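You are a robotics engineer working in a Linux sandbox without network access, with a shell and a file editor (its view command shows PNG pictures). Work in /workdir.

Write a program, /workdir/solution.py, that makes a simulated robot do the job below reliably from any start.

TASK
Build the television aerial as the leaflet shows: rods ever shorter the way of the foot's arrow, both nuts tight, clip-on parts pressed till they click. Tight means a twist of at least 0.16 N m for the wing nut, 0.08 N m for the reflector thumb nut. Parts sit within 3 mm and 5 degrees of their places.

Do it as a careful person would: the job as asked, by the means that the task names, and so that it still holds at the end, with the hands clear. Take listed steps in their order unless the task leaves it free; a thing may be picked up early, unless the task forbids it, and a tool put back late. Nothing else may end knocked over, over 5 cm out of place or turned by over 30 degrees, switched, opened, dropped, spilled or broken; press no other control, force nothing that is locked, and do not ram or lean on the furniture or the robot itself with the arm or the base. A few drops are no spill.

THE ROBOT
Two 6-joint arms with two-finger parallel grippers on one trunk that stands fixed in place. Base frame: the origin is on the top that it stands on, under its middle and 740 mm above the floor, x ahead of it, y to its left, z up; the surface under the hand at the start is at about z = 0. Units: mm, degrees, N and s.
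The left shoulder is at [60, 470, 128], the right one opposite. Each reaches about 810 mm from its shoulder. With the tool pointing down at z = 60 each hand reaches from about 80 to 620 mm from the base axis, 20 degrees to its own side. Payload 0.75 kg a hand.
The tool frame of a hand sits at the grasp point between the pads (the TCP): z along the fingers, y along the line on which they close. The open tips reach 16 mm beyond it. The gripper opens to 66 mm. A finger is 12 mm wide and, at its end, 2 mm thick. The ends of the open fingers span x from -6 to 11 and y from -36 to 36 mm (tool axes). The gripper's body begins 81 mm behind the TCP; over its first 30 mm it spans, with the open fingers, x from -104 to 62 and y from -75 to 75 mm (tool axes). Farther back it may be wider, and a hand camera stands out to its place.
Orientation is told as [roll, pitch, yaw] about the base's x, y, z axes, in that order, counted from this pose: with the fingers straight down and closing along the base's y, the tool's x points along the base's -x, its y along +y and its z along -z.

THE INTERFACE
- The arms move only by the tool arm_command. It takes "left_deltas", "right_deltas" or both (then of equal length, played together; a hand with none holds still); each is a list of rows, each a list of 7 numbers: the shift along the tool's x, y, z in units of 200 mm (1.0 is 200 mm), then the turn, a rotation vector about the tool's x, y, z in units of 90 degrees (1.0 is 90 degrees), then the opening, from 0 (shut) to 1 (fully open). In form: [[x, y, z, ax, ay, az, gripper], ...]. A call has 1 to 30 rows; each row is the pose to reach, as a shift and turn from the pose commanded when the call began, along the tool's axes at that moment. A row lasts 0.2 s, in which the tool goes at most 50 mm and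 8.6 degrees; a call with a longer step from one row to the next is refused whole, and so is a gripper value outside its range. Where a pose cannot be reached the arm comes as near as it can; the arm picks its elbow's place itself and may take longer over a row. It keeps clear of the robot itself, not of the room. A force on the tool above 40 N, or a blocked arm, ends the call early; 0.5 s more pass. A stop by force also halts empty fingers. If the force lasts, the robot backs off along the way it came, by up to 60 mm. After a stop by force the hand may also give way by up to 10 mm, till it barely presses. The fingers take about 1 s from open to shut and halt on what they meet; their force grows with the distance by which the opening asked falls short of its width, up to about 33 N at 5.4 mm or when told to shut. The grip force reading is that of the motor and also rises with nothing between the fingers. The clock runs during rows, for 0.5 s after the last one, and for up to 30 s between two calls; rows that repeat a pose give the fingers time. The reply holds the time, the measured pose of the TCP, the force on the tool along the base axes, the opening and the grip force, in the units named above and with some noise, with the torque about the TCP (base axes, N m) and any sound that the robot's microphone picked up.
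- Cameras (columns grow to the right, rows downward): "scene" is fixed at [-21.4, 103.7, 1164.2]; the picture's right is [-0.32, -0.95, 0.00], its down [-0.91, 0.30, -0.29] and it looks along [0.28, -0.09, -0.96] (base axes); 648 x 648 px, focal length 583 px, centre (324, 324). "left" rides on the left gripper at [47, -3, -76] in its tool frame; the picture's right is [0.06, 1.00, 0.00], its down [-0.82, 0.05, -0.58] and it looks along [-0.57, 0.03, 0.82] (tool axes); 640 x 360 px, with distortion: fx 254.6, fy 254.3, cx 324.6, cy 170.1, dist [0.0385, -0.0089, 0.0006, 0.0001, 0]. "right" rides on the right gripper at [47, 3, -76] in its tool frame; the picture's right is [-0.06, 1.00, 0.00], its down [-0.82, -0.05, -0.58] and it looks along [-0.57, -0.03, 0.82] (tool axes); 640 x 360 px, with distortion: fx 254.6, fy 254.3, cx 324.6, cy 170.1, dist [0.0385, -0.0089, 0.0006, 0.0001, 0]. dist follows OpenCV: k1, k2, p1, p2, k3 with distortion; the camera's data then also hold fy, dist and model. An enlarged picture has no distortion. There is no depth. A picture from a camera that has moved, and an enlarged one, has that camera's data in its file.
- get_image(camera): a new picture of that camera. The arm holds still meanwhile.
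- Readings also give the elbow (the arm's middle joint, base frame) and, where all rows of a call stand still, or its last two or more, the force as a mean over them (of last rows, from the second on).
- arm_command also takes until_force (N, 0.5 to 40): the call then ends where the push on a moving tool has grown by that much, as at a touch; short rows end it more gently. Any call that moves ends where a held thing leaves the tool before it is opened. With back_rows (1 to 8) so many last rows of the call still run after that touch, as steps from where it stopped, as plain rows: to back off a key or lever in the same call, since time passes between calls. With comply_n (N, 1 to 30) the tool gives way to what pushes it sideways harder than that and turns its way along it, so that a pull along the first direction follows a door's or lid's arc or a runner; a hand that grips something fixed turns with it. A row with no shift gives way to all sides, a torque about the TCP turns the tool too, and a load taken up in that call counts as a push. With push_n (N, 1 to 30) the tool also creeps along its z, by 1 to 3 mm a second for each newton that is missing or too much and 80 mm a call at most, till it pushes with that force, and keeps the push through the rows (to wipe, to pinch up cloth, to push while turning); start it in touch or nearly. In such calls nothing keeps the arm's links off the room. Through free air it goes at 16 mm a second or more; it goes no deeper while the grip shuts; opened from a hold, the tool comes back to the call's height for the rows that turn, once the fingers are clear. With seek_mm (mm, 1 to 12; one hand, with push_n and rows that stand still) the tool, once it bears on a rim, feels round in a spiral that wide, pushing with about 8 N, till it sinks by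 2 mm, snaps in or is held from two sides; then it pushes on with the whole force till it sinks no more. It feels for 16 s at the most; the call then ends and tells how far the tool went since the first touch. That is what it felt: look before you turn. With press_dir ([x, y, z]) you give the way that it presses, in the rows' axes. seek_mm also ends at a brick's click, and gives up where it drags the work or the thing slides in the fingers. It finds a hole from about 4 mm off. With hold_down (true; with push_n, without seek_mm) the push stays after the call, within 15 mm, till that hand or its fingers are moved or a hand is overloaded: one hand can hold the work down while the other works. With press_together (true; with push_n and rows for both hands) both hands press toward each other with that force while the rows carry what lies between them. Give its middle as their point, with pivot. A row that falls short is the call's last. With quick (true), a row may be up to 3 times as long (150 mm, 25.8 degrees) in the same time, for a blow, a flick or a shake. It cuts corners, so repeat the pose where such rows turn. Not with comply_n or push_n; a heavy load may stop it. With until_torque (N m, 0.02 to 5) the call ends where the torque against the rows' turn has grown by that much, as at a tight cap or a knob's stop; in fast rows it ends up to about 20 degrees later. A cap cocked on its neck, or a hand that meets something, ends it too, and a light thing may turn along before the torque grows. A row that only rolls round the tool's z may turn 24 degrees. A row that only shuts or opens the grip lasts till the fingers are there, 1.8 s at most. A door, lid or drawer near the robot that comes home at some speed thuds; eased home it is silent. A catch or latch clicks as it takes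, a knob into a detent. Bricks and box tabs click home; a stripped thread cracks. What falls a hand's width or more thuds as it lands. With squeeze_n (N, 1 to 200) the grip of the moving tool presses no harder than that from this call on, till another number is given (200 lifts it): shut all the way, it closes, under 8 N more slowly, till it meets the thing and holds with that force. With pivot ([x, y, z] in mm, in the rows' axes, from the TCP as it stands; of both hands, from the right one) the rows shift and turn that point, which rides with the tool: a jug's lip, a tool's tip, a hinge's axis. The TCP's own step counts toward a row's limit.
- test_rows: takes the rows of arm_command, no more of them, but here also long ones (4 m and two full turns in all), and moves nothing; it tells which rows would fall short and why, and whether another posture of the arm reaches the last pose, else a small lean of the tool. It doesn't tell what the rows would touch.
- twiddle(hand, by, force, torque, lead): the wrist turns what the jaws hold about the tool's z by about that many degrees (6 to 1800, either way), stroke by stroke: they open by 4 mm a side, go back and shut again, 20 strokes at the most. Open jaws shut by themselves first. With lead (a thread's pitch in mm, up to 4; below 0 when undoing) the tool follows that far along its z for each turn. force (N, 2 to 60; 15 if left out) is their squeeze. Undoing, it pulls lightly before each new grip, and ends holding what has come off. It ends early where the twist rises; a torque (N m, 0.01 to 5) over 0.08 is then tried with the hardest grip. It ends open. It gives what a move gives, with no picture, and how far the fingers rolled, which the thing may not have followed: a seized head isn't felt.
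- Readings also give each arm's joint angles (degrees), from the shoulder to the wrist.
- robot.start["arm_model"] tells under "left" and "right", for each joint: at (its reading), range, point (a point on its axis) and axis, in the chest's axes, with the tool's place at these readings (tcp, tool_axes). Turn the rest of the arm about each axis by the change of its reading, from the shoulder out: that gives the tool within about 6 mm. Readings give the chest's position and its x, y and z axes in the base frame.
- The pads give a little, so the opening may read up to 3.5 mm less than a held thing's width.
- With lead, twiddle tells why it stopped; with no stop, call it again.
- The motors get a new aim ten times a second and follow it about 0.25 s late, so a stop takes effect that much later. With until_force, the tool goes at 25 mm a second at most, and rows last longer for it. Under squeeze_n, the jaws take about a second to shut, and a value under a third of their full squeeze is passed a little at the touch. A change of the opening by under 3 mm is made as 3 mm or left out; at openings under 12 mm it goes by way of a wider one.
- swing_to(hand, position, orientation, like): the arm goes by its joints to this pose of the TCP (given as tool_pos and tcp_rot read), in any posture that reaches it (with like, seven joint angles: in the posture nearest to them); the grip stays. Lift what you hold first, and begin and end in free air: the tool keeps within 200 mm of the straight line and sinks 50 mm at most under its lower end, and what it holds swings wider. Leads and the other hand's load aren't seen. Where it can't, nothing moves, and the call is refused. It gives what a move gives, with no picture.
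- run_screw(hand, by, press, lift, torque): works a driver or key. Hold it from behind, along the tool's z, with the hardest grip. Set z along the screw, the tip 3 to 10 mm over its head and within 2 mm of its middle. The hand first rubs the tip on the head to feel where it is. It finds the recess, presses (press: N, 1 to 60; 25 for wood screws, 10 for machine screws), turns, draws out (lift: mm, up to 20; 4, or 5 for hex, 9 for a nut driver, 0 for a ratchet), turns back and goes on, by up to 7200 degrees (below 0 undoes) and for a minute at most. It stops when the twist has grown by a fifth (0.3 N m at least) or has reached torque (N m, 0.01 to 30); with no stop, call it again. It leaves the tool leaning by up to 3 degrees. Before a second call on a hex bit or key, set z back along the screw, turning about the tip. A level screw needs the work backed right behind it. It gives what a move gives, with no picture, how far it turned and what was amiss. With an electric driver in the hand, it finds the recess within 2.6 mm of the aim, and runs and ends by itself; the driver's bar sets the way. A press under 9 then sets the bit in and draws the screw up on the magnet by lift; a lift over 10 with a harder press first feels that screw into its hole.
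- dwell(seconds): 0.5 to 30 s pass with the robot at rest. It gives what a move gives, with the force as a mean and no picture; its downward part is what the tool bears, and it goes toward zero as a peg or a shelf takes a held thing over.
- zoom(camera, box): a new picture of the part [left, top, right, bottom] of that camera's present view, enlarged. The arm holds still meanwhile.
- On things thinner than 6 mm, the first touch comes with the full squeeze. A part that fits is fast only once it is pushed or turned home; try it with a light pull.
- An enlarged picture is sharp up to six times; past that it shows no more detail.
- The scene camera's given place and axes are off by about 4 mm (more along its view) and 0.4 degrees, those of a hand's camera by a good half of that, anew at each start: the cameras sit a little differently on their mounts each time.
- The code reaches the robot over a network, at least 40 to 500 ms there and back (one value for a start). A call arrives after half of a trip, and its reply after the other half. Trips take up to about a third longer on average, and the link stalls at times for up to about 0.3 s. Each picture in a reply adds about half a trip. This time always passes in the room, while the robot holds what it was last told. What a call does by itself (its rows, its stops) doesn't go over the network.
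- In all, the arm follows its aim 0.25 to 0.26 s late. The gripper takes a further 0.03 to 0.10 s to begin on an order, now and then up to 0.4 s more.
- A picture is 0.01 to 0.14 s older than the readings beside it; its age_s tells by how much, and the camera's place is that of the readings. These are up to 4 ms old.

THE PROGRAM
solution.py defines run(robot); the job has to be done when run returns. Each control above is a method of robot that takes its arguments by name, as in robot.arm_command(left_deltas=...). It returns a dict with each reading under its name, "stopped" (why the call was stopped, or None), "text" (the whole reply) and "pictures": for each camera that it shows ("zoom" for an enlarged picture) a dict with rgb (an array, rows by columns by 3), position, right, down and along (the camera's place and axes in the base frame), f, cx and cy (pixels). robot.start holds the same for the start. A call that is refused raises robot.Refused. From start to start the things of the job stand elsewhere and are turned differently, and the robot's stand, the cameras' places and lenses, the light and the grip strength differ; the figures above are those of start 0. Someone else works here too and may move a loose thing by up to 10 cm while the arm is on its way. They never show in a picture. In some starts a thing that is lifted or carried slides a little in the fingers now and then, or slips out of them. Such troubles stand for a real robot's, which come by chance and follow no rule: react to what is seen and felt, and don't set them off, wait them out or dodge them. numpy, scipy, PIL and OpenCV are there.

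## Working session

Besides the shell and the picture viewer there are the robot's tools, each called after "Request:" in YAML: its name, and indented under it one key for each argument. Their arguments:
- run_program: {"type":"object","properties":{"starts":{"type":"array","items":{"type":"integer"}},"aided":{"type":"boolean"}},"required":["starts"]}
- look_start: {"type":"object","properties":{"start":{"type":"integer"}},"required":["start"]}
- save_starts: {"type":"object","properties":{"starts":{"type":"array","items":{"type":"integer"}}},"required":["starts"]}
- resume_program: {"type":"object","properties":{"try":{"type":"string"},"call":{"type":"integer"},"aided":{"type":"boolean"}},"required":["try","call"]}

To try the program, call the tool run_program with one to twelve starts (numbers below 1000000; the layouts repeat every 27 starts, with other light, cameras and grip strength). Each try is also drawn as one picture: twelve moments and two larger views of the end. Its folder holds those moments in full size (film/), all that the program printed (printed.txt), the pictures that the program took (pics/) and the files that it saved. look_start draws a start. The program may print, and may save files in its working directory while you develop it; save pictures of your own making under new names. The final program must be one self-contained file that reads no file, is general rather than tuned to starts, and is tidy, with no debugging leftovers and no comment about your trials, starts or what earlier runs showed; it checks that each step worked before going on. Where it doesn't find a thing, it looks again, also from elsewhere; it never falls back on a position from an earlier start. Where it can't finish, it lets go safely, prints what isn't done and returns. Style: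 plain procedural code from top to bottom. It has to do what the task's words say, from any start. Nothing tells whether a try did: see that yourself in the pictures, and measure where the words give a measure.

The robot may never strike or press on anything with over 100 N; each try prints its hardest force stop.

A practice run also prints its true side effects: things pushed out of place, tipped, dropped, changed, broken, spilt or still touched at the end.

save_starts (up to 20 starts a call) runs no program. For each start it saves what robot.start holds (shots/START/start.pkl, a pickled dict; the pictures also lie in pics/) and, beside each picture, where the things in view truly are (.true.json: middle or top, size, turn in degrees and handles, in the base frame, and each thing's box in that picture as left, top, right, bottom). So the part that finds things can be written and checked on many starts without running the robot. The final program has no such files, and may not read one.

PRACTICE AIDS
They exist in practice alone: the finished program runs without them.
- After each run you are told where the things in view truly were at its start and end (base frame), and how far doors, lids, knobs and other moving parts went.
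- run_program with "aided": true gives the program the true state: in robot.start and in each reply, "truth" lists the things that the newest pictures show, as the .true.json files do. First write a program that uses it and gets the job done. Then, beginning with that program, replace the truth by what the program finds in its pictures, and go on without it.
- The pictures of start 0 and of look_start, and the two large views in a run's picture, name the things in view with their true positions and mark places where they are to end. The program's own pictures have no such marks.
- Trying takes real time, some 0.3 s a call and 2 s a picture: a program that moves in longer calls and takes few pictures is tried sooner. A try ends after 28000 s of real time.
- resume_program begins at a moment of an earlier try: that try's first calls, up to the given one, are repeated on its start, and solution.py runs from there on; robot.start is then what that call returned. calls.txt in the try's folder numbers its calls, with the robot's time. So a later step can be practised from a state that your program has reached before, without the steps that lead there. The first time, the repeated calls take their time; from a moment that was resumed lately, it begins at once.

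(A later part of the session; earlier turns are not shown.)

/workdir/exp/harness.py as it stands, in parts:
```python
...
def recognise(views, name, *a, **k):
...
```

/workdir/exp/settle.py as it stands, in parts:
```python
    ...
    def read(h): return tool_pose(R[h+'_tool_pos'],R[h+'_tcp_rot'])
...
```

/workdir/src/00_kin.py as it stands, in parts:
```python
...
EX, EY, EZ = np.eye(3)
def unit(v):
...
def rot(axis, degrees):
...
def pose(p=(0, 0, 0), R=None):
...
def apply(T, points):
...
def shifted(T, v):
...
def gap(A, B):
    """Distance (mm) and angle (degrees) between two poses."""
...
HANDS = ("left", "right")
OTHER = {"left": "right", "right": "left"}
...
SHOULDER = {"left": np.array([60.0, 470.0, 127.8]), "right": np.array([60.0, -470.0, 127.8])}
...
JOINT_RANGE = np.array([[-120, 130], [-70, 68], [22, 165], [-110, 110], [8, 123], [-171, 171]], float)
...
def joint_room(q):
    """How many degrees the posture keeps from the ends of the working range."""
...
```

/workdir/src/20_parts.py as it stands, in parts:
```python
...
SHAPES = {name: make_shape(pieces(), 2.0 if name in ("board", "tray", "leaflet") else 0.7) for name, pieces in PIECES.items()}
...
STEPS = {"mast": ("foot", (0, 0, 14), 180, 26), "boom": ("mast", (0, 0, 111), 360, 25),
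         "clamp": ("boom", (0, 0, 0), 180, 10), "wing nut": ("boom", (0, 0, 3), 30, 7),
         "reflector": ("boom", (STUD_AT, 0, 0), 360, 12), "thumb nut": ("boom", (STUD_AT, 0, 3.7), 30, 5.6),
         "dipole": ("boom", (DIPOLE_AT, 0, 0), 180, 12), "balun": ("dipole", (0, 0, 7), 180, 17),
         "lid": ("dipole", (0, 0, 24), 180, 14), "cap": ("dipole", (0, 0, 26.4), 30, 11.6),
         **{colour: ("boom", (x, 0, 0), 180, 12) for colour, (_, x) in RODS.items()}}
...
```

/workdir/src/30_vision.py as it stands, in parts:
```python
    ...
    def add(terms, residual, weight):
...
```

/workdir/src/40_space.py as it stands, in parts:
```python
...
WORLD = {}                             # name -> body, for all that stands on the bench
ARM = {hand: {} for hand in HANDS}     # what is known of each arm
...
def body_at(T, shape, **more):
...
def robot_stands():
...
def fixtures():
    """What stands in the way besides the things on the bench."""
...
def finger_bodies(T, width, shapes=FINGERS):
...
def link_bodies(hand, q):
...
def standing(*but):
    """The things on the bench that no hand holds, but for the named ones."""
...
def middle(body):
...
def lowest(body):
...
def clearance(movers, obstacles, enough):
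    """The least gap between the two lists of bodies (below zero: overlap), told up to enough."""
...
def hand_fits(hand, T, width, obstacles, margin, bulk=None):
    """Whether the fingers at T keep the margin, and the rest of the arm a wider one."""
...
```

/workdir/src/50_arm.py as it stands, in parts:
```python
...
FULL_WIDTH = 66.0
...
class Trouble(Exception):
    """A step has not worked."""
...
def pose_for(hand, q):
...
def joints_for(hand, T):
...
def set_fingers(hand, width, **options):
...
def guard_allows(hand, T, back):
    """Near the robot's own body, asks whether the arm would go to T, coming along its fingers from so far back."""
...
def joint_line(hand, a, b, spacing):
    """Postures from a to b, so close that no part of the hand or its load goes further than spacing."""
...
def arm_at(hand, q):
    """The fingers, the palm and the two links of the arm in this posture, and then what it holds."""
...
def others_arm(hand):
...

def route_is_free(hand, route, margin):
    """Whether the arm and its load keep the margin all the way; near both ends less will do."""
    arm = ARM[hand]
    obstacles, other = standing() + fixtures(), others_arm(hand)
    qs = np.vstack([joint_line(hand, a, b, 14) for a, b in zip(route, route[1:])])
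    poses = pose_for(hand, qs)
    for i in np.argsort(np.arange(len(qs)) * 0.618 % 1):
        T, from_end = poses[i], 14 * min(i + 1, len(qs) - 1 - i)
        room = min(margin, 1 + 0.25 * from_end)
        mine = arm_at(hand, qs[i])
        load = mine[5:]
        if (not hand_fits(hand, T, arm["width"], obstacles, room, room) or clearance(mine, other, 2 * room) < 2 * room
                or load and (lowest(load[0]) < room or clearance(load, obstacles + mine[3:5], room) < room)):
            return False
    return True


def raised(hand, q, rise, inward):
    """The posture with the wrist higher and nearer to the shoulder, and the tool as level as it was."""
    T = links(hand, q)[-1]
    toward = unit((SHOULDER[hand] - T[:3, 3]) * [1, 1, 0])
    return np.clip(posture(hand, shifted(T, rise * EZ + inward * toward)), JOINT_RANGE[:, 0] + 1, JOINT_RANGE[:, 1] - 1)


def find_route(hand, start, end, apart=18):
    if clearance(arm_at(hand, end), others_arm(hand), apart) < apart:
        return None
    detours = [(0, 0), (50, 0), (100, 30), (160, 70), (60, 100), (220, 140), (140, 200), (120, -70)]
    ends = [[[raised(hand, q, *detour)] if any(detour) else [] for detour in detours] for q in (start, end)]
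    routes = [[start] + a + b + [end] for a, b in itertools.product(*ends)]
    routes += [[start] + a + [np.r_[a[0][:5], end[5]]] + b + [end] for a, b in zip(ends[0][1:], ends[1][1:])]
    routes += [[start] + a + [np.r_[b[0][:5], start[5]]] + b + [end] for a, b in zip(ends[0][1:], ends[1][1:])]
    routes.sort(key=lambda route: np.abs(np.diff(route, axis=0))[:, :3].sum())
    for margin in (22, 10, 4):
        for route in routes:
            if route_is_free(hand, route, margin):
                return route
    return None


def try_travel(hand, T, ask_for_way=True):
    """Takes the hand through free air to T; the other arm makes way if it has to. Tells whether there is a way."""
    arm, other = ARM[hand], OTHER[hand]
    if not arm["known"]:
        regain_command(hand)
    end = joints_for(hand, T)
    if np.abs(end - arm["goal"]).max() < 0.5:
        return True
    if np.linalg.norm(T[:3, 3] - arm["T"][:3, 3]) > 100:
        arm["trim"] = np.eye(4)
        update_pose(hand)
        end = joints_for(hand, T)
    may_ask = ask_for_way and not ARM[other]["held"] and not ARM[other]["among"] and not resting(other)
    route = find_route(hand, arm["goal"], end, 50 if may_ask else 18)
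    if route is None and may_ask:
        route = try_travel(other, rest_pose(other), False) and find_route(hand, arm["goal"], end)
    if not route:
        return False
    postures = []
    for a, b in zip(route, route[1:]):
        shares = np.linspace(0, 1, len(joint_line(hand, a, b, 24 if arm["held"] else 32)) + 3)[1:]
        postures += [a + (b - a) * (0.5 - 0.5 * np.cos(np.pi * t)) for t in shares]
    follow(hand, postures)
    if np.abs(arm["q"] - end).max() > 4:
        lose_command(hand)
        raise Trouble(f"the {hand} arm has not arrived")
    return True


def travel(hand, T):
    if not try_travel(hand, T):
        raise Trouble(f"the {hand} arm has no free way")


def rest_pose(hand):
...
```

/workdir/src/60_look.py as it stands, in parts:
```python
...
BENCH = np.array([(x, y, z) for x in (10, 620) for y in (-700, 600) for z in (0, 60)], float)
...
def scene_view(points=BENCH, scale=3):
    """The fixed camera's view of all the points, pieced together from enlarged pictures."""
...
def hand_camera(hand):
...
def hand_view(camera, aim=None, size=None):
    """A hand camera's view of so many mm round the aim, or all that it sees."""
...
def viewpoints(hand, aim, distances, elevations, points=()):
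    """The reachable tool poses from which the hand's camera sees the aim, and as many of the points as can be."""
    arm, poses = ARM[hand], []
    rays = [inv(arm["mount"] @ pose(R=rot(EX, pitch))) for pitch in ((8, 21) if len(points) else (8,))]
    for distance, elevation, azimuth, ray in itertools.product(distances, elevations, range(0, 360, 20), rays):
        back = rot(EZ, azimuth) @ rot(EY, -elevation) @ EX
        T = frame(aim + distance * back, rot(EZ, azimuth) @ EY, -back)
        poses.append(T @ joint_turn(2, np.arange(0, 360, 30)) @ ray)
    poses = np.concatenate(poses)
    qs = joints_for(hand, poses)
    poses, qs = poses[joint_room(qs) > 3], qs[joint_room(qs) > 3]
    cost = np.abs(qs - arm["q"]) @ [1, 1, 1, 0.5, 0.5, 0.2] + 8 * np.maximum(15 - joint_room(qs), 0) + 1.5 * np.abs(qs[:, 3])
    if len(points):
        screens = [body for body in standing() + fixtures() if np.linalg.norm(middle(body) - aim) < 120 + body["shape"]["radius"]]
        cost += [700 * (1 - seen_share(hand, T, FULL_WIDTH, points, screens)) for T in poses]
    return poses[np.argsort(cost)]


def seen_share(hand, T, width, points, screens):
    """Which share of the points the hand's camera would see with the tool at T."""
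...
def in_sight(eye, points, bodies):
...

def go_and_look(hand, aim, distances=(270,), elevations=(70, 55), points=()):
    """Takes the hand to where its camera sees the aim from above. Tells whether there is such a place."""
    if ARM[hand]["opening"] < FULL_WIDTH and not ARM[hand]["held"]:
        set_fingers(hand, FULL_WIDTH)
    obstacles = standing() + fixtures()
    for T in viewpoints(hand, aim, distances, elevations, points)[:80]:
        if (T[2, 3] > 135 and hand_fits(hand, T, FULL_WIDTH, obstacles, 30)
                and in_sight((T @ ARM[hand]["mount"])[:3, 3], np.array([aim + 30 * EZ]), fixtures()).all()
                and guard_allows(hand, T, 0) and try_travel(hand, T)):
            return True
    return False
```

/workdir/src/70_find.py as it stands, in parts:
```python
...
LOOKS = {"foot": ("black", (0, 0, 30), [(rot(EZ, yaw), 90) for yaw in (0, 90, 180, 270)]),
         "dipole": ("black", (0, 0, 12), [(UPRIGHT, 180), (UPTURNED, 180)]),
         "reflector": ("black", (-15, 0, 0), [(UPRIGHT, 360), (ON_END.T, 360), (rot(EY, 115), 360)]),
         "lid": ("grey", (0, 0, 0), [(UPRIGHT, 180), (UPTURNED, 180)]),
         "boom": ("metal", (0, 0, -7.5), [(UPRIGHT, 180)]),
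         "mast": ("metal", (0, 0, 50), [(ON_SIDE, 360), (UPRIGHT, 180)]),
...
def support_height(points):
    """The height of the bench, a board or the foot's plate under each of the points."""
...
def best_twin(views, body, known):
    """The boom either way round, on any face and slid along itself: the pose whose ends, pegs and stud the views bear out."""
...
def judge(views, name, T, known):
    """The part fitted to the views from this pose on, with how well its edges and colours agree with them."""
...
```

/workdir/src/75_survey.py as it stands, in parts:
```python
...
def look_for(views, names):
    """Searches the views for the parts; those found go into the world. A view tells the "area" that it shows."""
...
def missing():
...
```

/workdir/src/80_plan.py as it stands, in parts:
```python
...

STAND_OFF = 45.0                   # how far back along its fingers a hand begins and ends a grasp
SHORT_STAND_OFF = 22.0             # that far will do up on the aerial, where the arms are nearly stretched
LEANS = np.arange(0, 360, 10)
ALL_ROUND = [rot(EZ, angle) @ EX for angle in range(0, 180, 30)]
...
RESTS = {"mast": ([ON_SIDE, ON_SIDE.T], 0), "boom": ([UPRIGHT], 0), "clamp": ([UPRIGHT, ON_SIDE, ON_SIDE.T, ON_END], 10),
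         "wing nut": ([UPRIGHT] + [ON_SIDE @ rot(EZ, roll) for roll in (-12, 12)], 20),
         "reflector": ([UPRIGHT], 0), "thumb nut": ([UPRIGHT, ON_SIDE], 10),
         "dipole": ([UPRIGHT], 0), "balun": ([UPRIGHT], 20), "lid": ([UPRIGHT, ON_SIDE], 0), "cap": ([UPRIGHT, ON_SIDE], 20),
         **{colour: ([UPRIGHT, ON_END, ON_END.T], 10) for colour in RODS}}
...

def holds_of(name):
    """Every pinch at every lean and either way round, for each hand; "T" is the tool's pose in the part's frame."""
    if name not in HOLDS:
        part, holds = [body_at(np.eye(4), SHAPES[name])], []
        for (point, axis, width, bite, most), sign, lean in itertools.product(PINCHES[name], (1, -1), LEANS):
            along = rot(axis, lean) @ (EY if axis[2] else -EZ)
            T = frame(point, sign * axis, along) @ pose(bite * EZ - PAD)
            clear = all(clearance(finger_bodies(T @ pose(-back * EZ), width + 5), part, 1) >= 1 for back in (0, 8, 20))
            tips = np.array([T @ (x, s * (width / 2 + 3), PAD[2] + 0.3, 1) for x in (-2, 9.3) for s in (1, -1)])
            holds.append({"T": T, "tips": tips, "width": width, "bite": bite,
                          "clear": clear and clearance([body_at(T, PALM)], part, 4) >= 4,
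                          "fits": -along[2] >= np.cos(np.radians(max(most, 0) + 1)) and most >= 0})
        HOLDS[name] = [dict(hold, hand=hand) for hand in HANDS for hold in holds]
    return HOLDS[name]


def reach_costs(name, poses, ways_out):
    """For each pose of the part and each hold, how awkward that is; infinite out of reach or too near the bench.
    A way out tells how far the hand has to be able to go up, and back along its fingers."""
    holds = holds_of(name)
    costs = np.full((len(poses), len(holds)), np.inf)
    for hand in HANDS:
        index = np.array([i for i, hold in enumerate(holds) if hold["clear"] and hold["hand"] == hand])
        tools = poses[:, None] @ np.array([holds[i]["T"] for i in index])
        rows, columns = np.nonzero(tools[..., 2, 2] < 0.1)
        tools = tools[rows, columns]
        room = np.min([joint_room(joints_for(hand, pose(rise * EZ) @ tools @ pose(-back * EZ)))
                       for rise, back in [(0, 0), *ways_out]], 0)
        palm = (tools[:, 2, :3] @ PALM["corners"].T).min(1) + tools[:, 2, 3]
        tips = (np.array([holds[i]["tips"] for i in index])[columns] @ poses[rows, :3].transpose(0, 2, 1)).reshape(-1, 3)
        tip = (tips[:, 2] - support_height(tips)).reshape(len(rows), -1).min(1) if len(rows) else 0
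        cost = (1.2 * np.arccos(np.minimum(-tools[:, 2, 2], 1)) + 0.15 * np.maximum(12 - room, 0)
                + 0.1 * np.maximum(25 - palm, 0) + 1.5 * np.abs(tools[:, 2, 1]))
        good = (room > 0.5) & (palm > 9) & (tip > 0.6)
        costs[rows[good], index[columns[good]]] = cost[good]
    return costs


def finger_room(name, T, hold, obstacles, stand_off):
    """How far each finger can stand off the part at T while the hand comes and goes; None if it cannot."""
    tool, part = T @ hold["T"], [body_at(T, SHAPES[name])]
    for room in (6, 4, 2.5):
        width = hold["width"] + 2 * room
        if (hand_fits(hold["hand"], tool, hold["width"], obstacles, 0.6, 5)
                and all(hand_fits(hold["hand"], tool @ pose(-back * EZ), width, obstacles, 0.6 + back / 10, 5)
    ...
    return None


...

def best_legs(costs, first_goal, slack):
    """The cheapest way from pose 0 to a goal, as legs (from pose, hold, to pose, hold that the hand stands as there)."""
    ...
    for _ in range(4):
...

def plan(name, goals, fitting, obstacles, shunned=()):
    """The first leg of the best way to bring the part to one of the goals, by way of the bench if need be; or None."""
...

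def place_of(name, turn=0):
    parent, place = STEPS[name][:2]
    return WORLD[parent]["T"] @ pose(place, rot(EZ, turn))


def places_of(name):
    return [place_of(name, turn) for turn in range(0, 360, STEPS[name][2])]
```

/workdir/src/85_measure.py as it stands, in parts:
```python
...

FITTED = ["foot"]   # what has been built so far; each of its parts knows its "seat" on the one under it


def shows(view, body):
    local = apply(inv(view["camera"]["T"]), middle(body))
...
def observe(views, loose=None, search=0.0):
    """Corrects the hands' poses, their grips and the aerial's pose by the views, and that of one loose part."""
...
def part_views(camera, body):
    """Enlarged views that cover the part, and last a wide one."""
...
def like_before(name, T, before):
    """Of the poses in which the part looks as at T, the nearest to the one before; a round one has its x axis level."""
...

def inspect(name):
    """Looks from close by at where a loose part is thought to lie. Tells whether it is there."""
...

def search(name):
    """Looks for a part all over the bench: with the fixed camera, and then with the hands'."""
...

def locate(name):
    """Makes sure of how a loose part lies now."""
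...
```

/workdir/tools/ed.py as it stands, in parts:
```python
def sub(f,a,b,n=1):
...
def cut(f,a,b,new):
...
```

View /workdir/runs/033_start1/film.png

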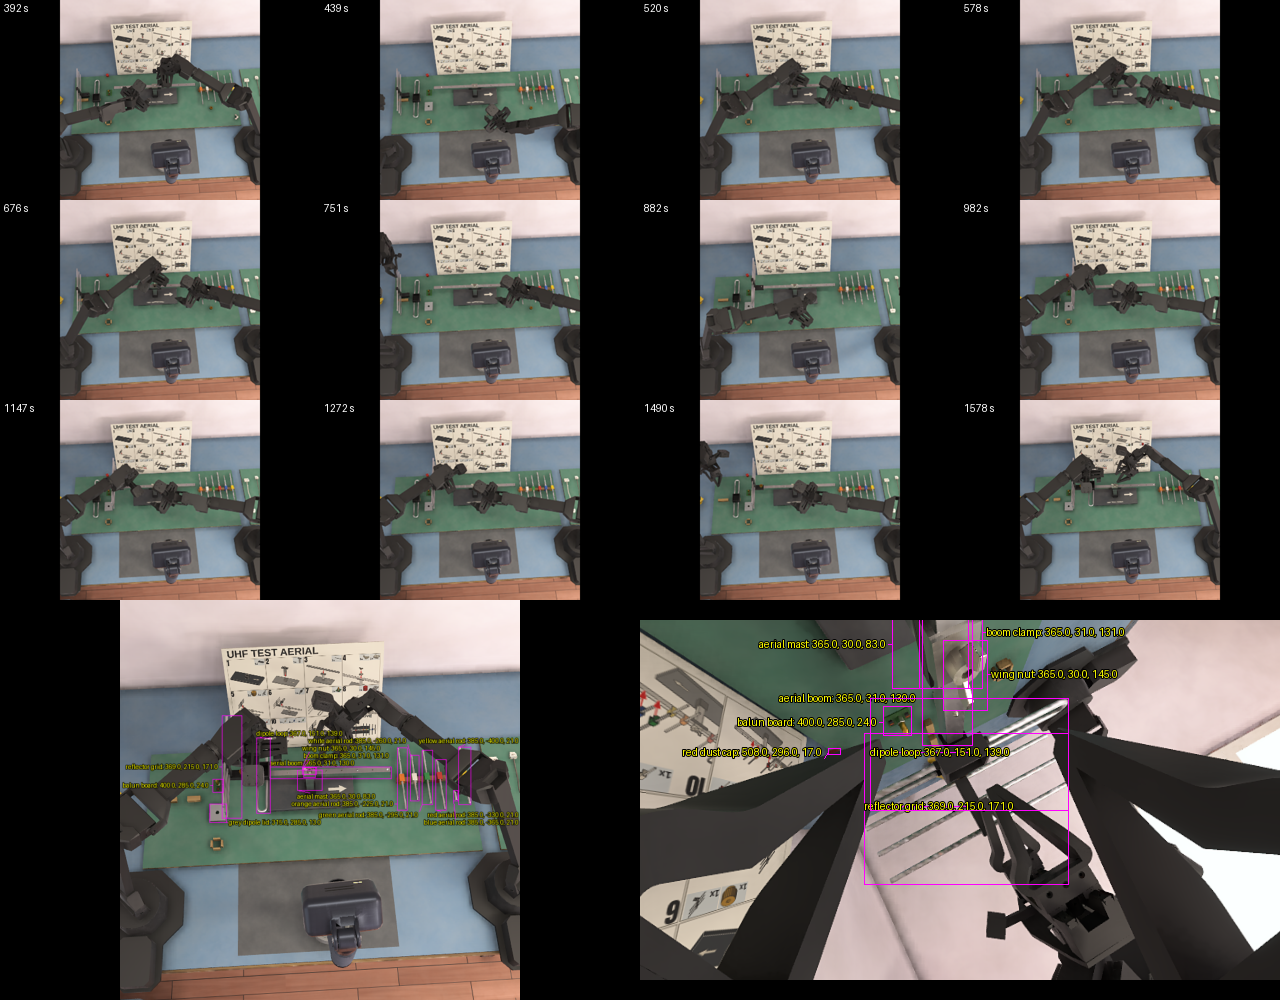

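```bash
cd /workdir && cp -r src /tmp/src_0528 && cat tools/ed.py && python - <<'EOF'
import sys; sys.path.insert(0,'tools')
from ed import *
f='src/50_arm.py'
cut(f,'def route_is_free(','def raised(','''def posture_is_free(hand, q, room):
    """Whether the arm and its load keep so far from all things, and twice as far from the other arm."""
    obstacles, mine = standing() + fixtures(), arm_at(hand, q)
    load = mine[5:]
    return (hand_fits(hand, mine[2]["T"], ARM[hand]["width"], obstacles, room, room)
            and clearance(mine, others_arm(hand), 2 * room) >= 2 * room
            and (not load or lowest(load[0]) >= room and clearance(load, obstacles + mine[3:5], room) >= room))


def route_is_free(hand, route, ends, margin):
    """Whether the arm keeps the margin all the way; near the ends (poses of the tool) less will do."""
    qs = np.vstack([joint_line(hand, a, b, 14) for a, b in zip(route, route[1:])])
    poses = pose_for(hand, qs)
    for i in np.argsort(np.arange(1, len(qs) + 1) * 0.618 % 1):
        from_end = min(mm + 2 * degrees for mm, degrees in (gap(poses[i], end) for end in ends))
        if from_end > 3 and not posture_is_free(hand, qs[i], min(margin, 0.5 + 0.2 * from_end)):
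            return False
    return True


''')
cut(f,'def find_route(','    arm, other = ARM[hand], OTHER[hand]\n    if not arm["known"]','''def explored_route(hand, start, end, tries):
    """Grows a tree of free moves from either end, till the two can be joined."""
    trees, ends, dice = ([[start]], [[end]]), pose_for(hand, np.array([start, end])), np.random.default_rng(0)
    weights = np.array([1, 1, 1, 0.5, 0.5, 0.35])
    for _ in range(tries):
        aim = start + dice.random(6) * (end - start) + dice.normal(size=6) * 22 / weights
        aim, ways = np.clip(aim, JOINT_RANGE[:, 0] + 1, JOINT_RANGE[:, 1] - 1), []
        for tree in trees:
            way = min(tree, key=lambda way: np.linalg.norm((aim - way[-1]) * weights))
            step = aim - way[-1]
            q = way[-1] + step * min(1, dice.uniform(5, 35) / np.linalg.norm(step * weights))
            if route_is_free(hand, [way[-1], q], ends, 8):
                tree.append(way + [q])
            ways.append(tree[-1] if tree[-1][-1] is q else way)
        if route_is_free(hand, [ways[0][-1], ways[1][-1]], ends, 8):
            return ways[0] + ways[1][::-1]
    return None


def find_route(hand, start, end, apart, tries):
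    """Postures that lead from start to end: by the shortest of some plain detours, or else by exploring."""
    if clearance(arm_at(hand, end), others_arm(hand), apart) < apart or not posture_is_free(hand, end, 0.5):
        return None
    detours = [(0, 0), (50, 0), (100, 30), (160, 70), (60, 100), (220, 140), (140, 200), (120, -70)]
    ups, downs = ([[raised(hand, q, *detour)] if any(detour) else [] for detour in detours] for q in (start, end))
    routes = [[start] + a + b + [end] for a, b in itertools.product(ups, downs)]
    routes += [[start] + a + [np.r_[a[0][:5], end[5]]] + b + [end] for a, b in zip(ups[1:], downs[1:])]
    routes += [[start] + a + [np.r_[b[0][:5], start[5]]] + b + [end] for a, b in zip(ups[1:], downs[1:])]
    routes.sort(key=lambda route: np.abs(np.diff(route, axis=0))[:, :3].sum())
    ends = pose_for(hand, np.array([start, end]))
    free = (route for margin in (22, 10) for route in routes if route_is_free(hand, route, ends, margin))
    return next(free, None) or explored_route(hand, start, end, tries)


def try_travel(hand, T, tries=0, ask_for_way=True):
    """Takes the hand through free air to T; the other arm makes way if it has to. Tells whether there is a way."""
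''')
sub(f,'''    route = find_route(hand, arm["goal"], end, 50 if may_ask else 18)
    if route is None and may_ask:
        route = try_travel(other, rest_pose(other), False) and find_route(hand, arm["goal"], end)
''','''    route = may_ask and find_route(hand, arm["goal"], end, 50, 0)
    if not route and may_ask:
        try_travel(other, rest_pose(other), tries, False)
    route = route or find_route(hand, arm["goal"], end, 18, tries)
''')
sub(f,'''    if not try_travel(hand, T):
        raise Trouble(f"the {hand} arm has no free way")
''','''    if not try_travel(hand, T, 400):
        raise Trouble(f"the {hand} arm has no free way")


def travel_to_any(hand, poses):
    """Takes the hand to the first of the poses to which there is a way. Tells whether there is one."""
    tried = []
    for T in itertools.islice((T for T in poses if guard_allows(hand, T, 0)), 6):
        if try_travel(hand, T):
            return True
        tried.append(T)
    return any(try_travel(hand, T, 150) for T in tried[:2])
''')
f='src/60_look.py'
s=open(f).read()
s=s[:s.index('def go_and_look(')]+'''def go_and_look(hand, aim, distances=(270,), elevations=(70, 55), points=(), margin=30):
    """Takes the hand to where its camera sees the aim from above. Tells whether there is such a place."""
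    if ARM[hand]["opening"] < FULL_WIDTH and not ARM[hand]["held"]:
        set_fingers(hand, FULL_WIDTH)
    obstacles, mount = standing() + fixtures(), ARM[hand]["mount"]
    return travel_to_any(hand, (T for T in viewpoints(hand, aim, distances, elevations, points)
                                if T[2, 3] > 15 + 4 * margin and hand_fits(hand, T, FULL_WIDTH, obstacles, margin)
                                and in_sight((T @ mount)[:3, 3], np.array([aim + 30 * EZ]), fixtures()).all()))
'''
open(f,'w').write(s)
sub(f,'''        cost += [700 * (1 - seen_share(hand, T, FULL_WIDTH, points, screens)) for T in poses]
    return poses[np.argsort(cost)]''','''        shares = np.array([seen_share(hand, T, FULL_WIDTH, points, screens) for T in poses])
        poses, cost = poses[shares > 0.5], (cost - 700 * shares)[shares > 0.5]
    return poses[np.argsort(cost)]''')
EOF
cat /tmp/p.py
```

```text
def sub(f,a,b,n=1):
    s=open(f).read(); assert a in s,(f,a); open(f,'w').write(s.replace(a,b) if n==0 else s.replace(a,b,n))
def cut(f,a,b,new):
    s=open(f).read(); i=s.index(a); j=s.index(b,i) if b else len(s); open(f,'w').write(s[:i]+new+s[j:])
import sys; sys.path.insert(0,'/workdir/tools')
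from survey import *
for n in map(int,sys.argv[1:]):
    WORLD.clear(); connect(Fake(n)); W,A,S,_=pickle.load(open(f'/tmp/world{n}.pkl','rb'))
    for k,T in W.items(): WORLD[k]=body_at(T,SHAPES[k])
    for h in HANDS: ARM[h].update(A[h])
    print('---',n)
    for name in STEPS:
        if name not in WORLD: WORLD[name]=body_at(place_of(name),SHAPES[name]); continue
        t=time.time(); out=[]
        for i in range(4):
            obs=standing(name)+fixtures()
            leg=plan(name,places_of(name),True,obs)
            if leg is None: out.append('NONE'); break
            h=leg['hold']; T0=WORLD[name]['T']@h['T']; T1=leg['to']@leg['stands']['T']
            tl=lambda T:np.degrees(np.arccos(-T[2,2]))
            out.append(f"{h['hand']} w{h['width']} lift{lifts_free(name,WORLD[name]['T'],obs)} tilt {tl(T0):.0f}->{tl(T1):.0f} room {leg['room']},{leg['room there']} q {joint_room(joints_for(h['hand'],T0)):.0f},{joint_room(joints_for(h['hand'],T1)):.0f} to {leg['to'][:3,3].round()}")
            WORLD[name]['T']=leg['to']
            if leg['last']: break
        print(f'{name:10s} {time.time()-t:.1f}s',' | '.join(out)); WORLD[name]['T']=place_of(name)
```

```bash
cd /workdir && python - <<'EOF'
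import sys; sys.path.insert(0,'tools')
from ed import *
f='src/80_plan.py'
sub(f,'''STAND_OFF = 45.0                   # how far back along its fingers a hand begins and ends a grasp
SHORT_STAND_OFF = 22.0             # that far will do up on the aerial, where the arms are nearly stretched
''','''FITTED = ["foot"]   # what has been built so far; each of its parts knows its "seat" on the one under it
''')
sub('src/85_measure.py','''FITTED = ["foot"]   # what has been built so far; each of its parts knows its "seat" on the one under it


''','')
sub(f,'''def holds_of(name):''','''def place_of(name, turn=0):
    parent, place = STEPS[name][:2]
    return (WORLD[parent]["T"] if parent in FITTED else place_of(parent)) @ pose(place, rot(EZ, turn))


def places_of(name):
    return [place_of(name, turn) for turn in range(0, 360, STEPS[name][2])]


def planned(name):
    return body_at(place_of(name), SHAPES[name])


def stand_off(tool):
    """How far back along its fingers a hand begins and ends a grasp: less up on the aerial, where the arms are stretched."""
    return np.where(tool[..., 2, 3] > 120, 22.0, 45.0)


def drawn_back(tool, share=1.0):
    out = tool.copy()
    out[..., :3, 3] -= share * stand_off(tool)[..., None] * tool[..., :3, 2]
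    return out


def holds_of(name):''')
sub(f,'''def reach_costs(name, poses, ways_out):
    """For each pose of the part and each hold, how awkward that is; infinite out of reach or too near the bench.
    A way out tells how far the hand has to be able to go up, and back along its fingers."""''','''def reach_costs(name, poses, rise=20):
    """For each pose of the part and each hold, how awkward that is; infinite out of reach or too near the bench."""''')
sub(f,'''        room = np.min([joint_room(joints_for(hand, pose(rise * EZ) @ tools @ pose(-back * EZ)))
                       for rise, back in [(0, 0), *ways_out]], 0)''','''        room = joint_room(joints_for(hand, np.array([tools, drawn_back(tools), shifted(tools, rise * EZ)]))).min(0)''')
cut(f,'def finger_room(','def best_legs(','''def finger_room(name, T, hold, obstacles):
    """How far each finger can stand off the part at T while the hand comes and goes; None if it cannot."""
    hand, tool, part = hold["hand"], T @ hold["T"], [body_at(T, SHAPES[name])]
    if hand_fits(hand, tool, hold["width"], obstacles, 0.6, 5):
        for room in (6, 4, 2.5):
            width = hold["width"] + 2 * room
            if (all(hand_fits(hand, drawn_back(tool, share), width, obstacles, 0.6 + 4 * share, 5) for share in (0, 0.2, 0.4, 0.7, 1))
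                    and clearance(finger_bodies(tool, width), part, 1) >= 1):
                return room
    return None


def way_out(name, T, hold, obstacles):
    """The shift that takes the held part from T into free air: straight up, or else up and back along the fingers."""
    hand, tool = hold["hand"], T @ hold["T"]
    under = [WORLD["board"], WORLD["tray"]] + [WORLD[n] for n in FITTED if clearance([body_at(T, SHAPES[name])], [WORLD[n]], 2) < 2]
    above = [body for body in obstacles if not any(body is other for other in under)]
    for shift, things in ((40 * EZ, above), (22 * EZ - 35 * tool[:3, 2], obstacles), (6 * EZ - 50 * tool[:3, 2], obstacles)):
        end = shifted(tool, shift)
        load = [body_at(shifted(T, shift), SHAPES[name])]
        if (all(clearance([body_at(shifted(T, share * shift), SHAPES[name])], things, 0) > -0.7 for share in np.linspace(0.1, 0.9, 9))
                and clearance(load, obstacles + link_bodies(hand, joints_for(hand, end)), 4) >= 4
                and all(hand_fits(hand, shifted(tool, share * shift), hold["width"], obstacles, 3 * share, 5) for share in (0.3, 0.6, 1))):
            return shift
    return None


def stop_at(name, T, hold, obstacles, fitting=False):
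    """How the hand takes or leaves the part at T in this hold, and what that adds to the cost; None if it cannot."""
    room = finger_room(name, T, hold, obstacles)
    out = room and (EZ if fitting else way_out(name, T, hold, obstacles))
    if out is None or not guard_allows(hold["hand"], T @ hold["T"], stand_off(T @ hold["T"])):
        return None
    return {"T": T, "hold": hold, "opening": hold["width"] + 2 * room, "out": out,
            "cost": {6: 0, 4: 0.3, 2.5: 1}[room] + 0.5 * (1 - unit(out)[2])}


def awkwardness(name, obstacles):
    """The cost of the easiest way to take the part as it lies; infinite if there is none."""
    T, best = WORLD[name]["T"], np.inf
    costs = reach_costs(name, T[None])[0]
    for i in np.argsort(costs):
        if costs[i] < best - 0.1 and (stop := stop_at(name, T, holds_of(name)[i], obstacles)):
            best = min(best, costs[i] + stop["cost"])
    return best


def loose_near(body, reach, *but):
    """The loose parts within reach of the body, the nearest first."""
    gaps = {name: clearance([WORLD[name]], [body], reach) for name in STEPS if name in WORLD and name not in [*FITTED, *but]}
    return sorted((name for name in gaps if gaps[name] < reach), key=gaps.get)


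def in_the_way(name, waiting):
    """The loose parts that had better go before this one is taken."""
    near, now = loose_near(WORLD[name], 70, name, *waiting), awkwardness(name, standing(name) + fixtures())
    enough = max(awkwardness(name, standing(name, *near) + fixtures()) + 1, 2) if near and now > 2 else now
    if now <= enough:
        return []
    for other in near[::-1]:
        fewer = [n for n in near if n != other]
        near = fewer if awkwardness(name, standing(name, *fewer) + fixtures()) <= enough else near
    return sorted(near, key=lambda other: awkwardness(other, standing(other) + fixtures()))


def shut_in_by(name):
    """A later part that would be hard to get at once this one is fitted, or None."""
    for other in loose_near(planned(name), 170, name):
        then = awkwardness(other, standing(name, other) + fixtures() + [planned(name)])
        if then > 1.5 and then > awkwardness(other, standing(other) + fixtures()) + 0.3:
            return other
    return None


def free_spots(name, shunned_bodies):
    """Spots of the bench with much room round them: some for both hands and some on each side."""
    grid = np.array([(x, y, 0.0) for x in range(110, 481, 15) for y in range(-510, 511, 15)])
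    ring = 22 * np.array([rot(EZ, angle) @ EX for angle in range(0, 360, 45)])
    heights = support_height((grid[:, None] + ring).reshape(-1, 3)).reshape(len(grid), -1)
    grid[:, 2] = heights[:, 0]
    points = np.vstack([apply(b["T"], b["shape"]["probes"]) for b in standing(name) + robot_stands() + shunned_bodies])
    points = points[(points[:, 2] > 10) & (points[:, 2] < 250)]
    room = np.minimum(cKDTree(points[:, :2]).query(grid[:, :2])[0], 130) * (np.ptp(heights, axis=1) < 1)
    reach = np.array([np.linalg.norm((grid - SHOULDER[hand])[:, :2], axis=1) for hand in HANDS])
    spots = []
    for worth in (room - np.maximum(reach.max(0) - 490, 0), *(room - 0.4 * np.abs(r - 380) for r in reach)):
        for _ in range(3):
            spots.append(grid[np.argmax(worth)])
            worth[np.linalg.norm(grid - spots[-1], axis=1) < 60] = -np.inf
    return spots


def bench_poses(name, shunned_bodies=()):
    """Poses in which the part can be put down on free spots."""
    shape, poses = SHAPES[name], []
    for spot, rest, yaw in itertools.product(free_spots(name, list(shunned_bodies)), RESTS[name][0], range(0, 360, 30)):
        R = rot(EZ, yaw) @ rest
        T = pose(spot - R @ (shape["centre"] if name != "reflector" else [-15, 0, 0]), R)
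        T[2, 3] += spot[2] - lowest(body_at(T, shape))
        poses.append(T)
    return poses


def lies_free(name, T, obstacles):
    """Whether the part can be put down at T, clear of all else and on one level."""
    points = apply(T, SHAPES[name]["probes"])
    low = points[points[:, 2] < points[:, 2].min() + 12]
    return (np.ptp(support_height(low)) < 1 and clearance([body_at(shifted(T, 2 * EZ), SHAPES[name])], obstacles, 1) >= 1
            and clearance([body_at(shifted(T, 12 * EZ), SHAPES[name])], obstacles, 10) >= 10)


''')
cut(f,'def plan(',None,'''def plan(name, fitting, shunned):
    """The first leg of the best way to bring the part to its place, or else well out of the way; None if there is none.

    Holds that are listed as shunned are taken only for want of others."""
    holds, obstacles = holds_of(name), standing(name) + fixtures()
    goals = places_of(name) if fitting else bench_poses(name, [WORLD[name], *(planned(n) for n in STEPS if n not in FITTED)])
    for direct in (True, False):
        poses = np.array([WORLD[name]["T"], *([] if direct else bench_poses(name)), *goals])
        costs, first_goal, stops = reach_costs(name, poses), len(poses) - len(goals), {}
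        np.add.at(costs[0], shunned, 1.0)
        if fitting:
            costs[first_goal:] = np.where([hold["fits"] for hold in holds],
                                          2 * reach_costs(name, poses[first_goal:], STEPS[name][3] + 14), np.inf)
        while legs := best_legs(costs, first_goal, RESTS[name][1]):
            unchecked = [stop for leg in legs for stop in (leg[:2], leg[2:]) if stop not in stops]
            if not unchecked:
                return {"name": name, "index": legs[0][1], "from": stops[legs[0][:2]], "to": stops[legs[0][2:]], "last": len(legs) == 1}
            for at, hold in dict.fromkeys(unchecked):
                at_place = fitting and at >= first_goal
                if at > 0 and not at_place and not lies_free(name, poses[at], obstacles):
                    costs[at] = np.inf
                    break
                stop = stops[at, hold] = stop_at(name, poses[at], holds[hold], obstacles, at_place)
                costs[at, hold] += stop["cost"] if stop else np.inf
    return None
''')

f='src/85_measure.py'
cut(f,'def inspect(','def search(','''def face(name):
    """Brings a free hand's camera to where it sees a loose part well. Gives that hand, or None."""
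    body = WORLD[name]
    aim, far = middle(body), 170 + 0.45 * body["shape"]["radius"]
    points = apply(body["T"], body["shape"]["probes"][::1 + len(body["shape"]["probes"]) // 50])
    for distances, elevations, margin in (((far, far + 50), (65, 50), 30), ((far - 35, far + 20, far + 110), (85, 68, 50, 35), 14)):
        for hand in sorted(HANDS, key=lambda hand: np.linalg.norm(aim - SHOULDER[hand])):
            if go_and_look(hand, aim, distances, elevations, points, margin):
                return hand
    return None


def inspect(name):
    """Looks from close by at where a loose part is thought to lie. Tells whether it may be there."""
    body, known, hand = WORLD[name], standing(name), face(name)
    if hand is None:
        return True
    aim, before, views = middle(body), body["T"], part_views(hand_camera(hand), body)
    whole = views[0] if len(views) == 2 else views[-1]
    observe(views, name, search=4)
    if name == "boom":
        body["T"] = best_twin(views[:-1], body, known)
        observe(views, name)
    if body["shape"]["radius"] < 60 or body["matched"] < 0.8:
        found = recognise([whole], name, [(whole, apply(before, LOOKS[name][1]))], known, also=[before, body["T"]])
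        if found["score"] < 0.9 and body["matched"] < 0.8:
            del WORLD[name]
            look_for([dict(views[-1], area=(aim - 170, aim + 170))], [name])
            return False
        if found["score"] >= 0.9:
            body["T"] = found["T"]
            observe(views, name)
    body["T"] = like_before(name, body["T"], before)
    return True


''')
sub(f,'''def locate(name):''','''def take_stock():
    """Checks with the fixed camera that the loose parts lie as they are thought to, and looks for those that do not."""
    for hand in HANDS:
        rest(hand)
    view = dict(scene_view(), area=(BENCH.min(0), BENCH.max(0)))
    for name in [name for name in STEPS if name in WORLD and name not in FITTED and "seat" not in WORLD[name]]:
        body = judge([view], name, WORLD[name]["T"], standing(name))
        if body["shown"] > 0.6 and body["edges"] + 0.5 * body["colour"] < 0.7:
            del WORLD[name]
    look_for([view], missing())


def locate(name):''')
cut(f,'    set_fingers(hand, FULL_WIDTH)\n    for _, T in sorted(ranked',None,'''    set_fingers(hand, FULL_WIDTH)
    ranked.sort(key=lambda entry: -entry[0])
    travel_to_any(hand, (T for _, T in ranked if hand_fits(hand, T, FULL_WIDTH, obstacles, 25, 25)))


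def close_views(aim):
    return [hand_view(camera, aim, size) for camera in map(hand_camera, HANDS) for size in (60, 210)]
''')
EOF
```

```text
(no output)
```

```bash
cd /workdir && grep -h "SEAT\|TROUBLE" runs/03[0-3]_start1/log.txt | cut -c1-150; grep -h "twist" runs/033_start1/log.txt | cut -c1-200 | tail -8; grep -h "observe" runs/033_start1/log.txt | tail -8 | cut -c1-260
```

```text
[116]   SEAT mast [ 0.03  0.05 -0.04] [-0.09 -0.02 -0.72] 0.88
[159]   SEAT boom [-0.31 -0.22  0.13] [-0.45  0.33  0.05] 0.93
[196]   SEAT clamp [0.05 0.3  0.01] [ 0.04 -0.06 -0.07] 0.97
[409]   SEAT wing nut [ 0.6  -0.01  5.17] [-0.01 -0.36 59.07] 0.90
[521]   SEAT wing nut [-0.35 -0.02  1.63] [  1.57   1.18 147.4 ] 0.44
[556]   SEAT reflector [ 0.24 -0.61  4.31] [-0.09  1.48  0.36] 0.46
[741]   SEAT thumb nut [ 0.17 -0.23  4.11] [-0.    0.13  2.35] 0.69
[741] < screw_down TROUBLE no hand can turn the thumb nut
[741] < fit_part TROUBLE no hand can turn the thumb nut
[741] TROUBLE no hand can turn the thumb nut
[258]   SEAT wing nut [0.32 0.04 5.15] [-0.02  0.06 55.24] 0.90
[398]   SEAT wing nut [0.34 0.22 0.09] [  3.18  -1.02 135.61] 0.47
[440]   SEAT reflector [-0.29 -0.34 -0.1 ] [-0.13 -0.05 -0.16] 0.93
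[560]   SEAT thumb nut [ 0.06 -0.07  4.23] [-0.2   0.21  3.38] 0.90
[829] < screw_down TROUBLE the thumb nut does not get tight
[829] < fit_part TROUBLE the thumb nut does not get tight
[829] TROUBLE the thumb nut does not get tight
[833]   SEAT thumb nut [-0.68 -0.15 -0.17] [ -0.36   0.53 -33.87] 0.90
[975]   SEAT dipole [ 0.14 -0.12 -0.25] [ 0.22 -0.87  0.17] 0.83
[976] < inspect TROUBLE no camera gets a look at the balun
[976] < fit_part TROUBLE no camera gets a look at the balun
[976] TROUBLE no camera gets a look at the balun
[855]   twist 12 0.08/0.1 0.09/0.7 0.10/0.5 0.07/0.6 0.06/0.5 0.05/0.3 0.03/0.2 0.01/0.3 then -0.03 w 14.8 [ 1.9 -1.8  6.3]
[868]   twist 20 0.08/0.5 0.13/1.0 0.11/0.8 0.09/0.7 0.12/0.7 0.09/0.4 0.09/0.6 0.09/0.4 then 0.06 w 14.8 [ 1.1 -1.4  5.9]
[881]   twist 200 0.05/0.2 0.16/1.2 0.20/1.2 0.20/1.0 0.26/1.7 0.29/1.7 0.25/1.6 0.29/1.8 then 0.20 w 14.6 [ 0.2 -0.8  5.7]
[894]   twist 200 0.12/0.4 -0.00/0.3 -0.02/-0.4 0.01/0.0 0.16/1.0 0.24/1.6 0.30/1.8 0.31/1.6 then 0.22 w 14.6 [-1.2  0.3  5.6]
[907]   twist 200 0.12/0.6 0.05/0.3 0.01/0.2 -0.02/-0.4 -0.02/0.1 0.20/0.8 0.25/1.2 0.28/1.7 then 0.17 w 14.0 [-0.8  0.3  5.8]
[920]   twist 200 0.22/1.4 0.17/0.8 0.12/0.6 0.09/0.5 0.01/-0.2 -0.04/-0.4 0.08/0.3 0.25/1.2 then 0.12 w 14.0 [-0.3 -0.4  5.9]
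[833]   observe left d[ 0.33  0.51 -0.57]/0.1 right d[-0.13  0.6   0.05]/0.1 board:0.93x513 leaflet:1.00x294 foot:0.74x326 dipole:0.77x537 reflector:0.95x1807 lid:0.99x336 boom:0.95x776 balun:0.85x547 clamp:0.90x61 wing nut:0.59x189 thumb nut:0.90x702 mast:0.6
[841]   observe left d[-0.06 -0.14  0.45]/0.2 right d[ 0.21 -0.4   0.16]/0.1 board:0.88x582 leaflet:1.00x255 foot:0.78x315 dipole:0.78x500 reflector:0.96x1693 lid:0.99x289 boom:0.93x742 balun:0.86x540 clamp:0.95x76 wing nut:0.64x244 thumb nut:0.90x686 cap:0.89
[931]   observe left d[ 0.43  0.65 -0.66]/0.3 board:0.74x1094 foot:0.59x150 dipole:0.81x1966 reflector:1.00x16 lid:0.88x1319 boom:1.00x19 balun:0.89x1385 cap:1.00x63 moved [ 0.06  0.15 -0.5 ]/0.4
[937]   observe left d[-0.37  0.09 -0.56]/0.2 board:0.98x768 leaflet:0.84x190 foot:1.00x58 dipole:0.92x2000 lid:0.96x362 balun:0.94x676 cap:0.90x516 moved [-0.07 -0.02  0.14]/0.5
[950]   observe left d[ 0.1  -0.06  0.37]/0.1 board:0.97x295 foot:1.00x19 dipole:0.84x858 lid:0.95x126 balun:0.87x259 cap:0.83x70 
[961]   observe left d[-0.16 -1.08 -0.91]/0.1 right d[-0.64 -0.48  0.43]/0.2 board:0.86x781 leaflet:0.96x45 foot:0.86x618 dipole:0.84x1634 reflector:0.83x1098 lid:0.82x351 boom:0.91x1390 balun:0.87x500 clamp:0.84x322 wing nut:0.45x541 thumb nut:0.83x579 mast:0
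[975]   observe left d[ 0.57 -0.18 -0.25]/0.1 right d[ 0.1   0.23 -0.36]/0.2 board:0.87x975 leaflet:0.96x57 foot:0.94x716 dipole:0.83x1853 reflector:0.90x1152 lid:0.87x293 boom:0.93x846 balun:0.85x758 clamp:0.89x345 wing nut:0.45x539 thumb nut:0.91x351 mast:0.
```

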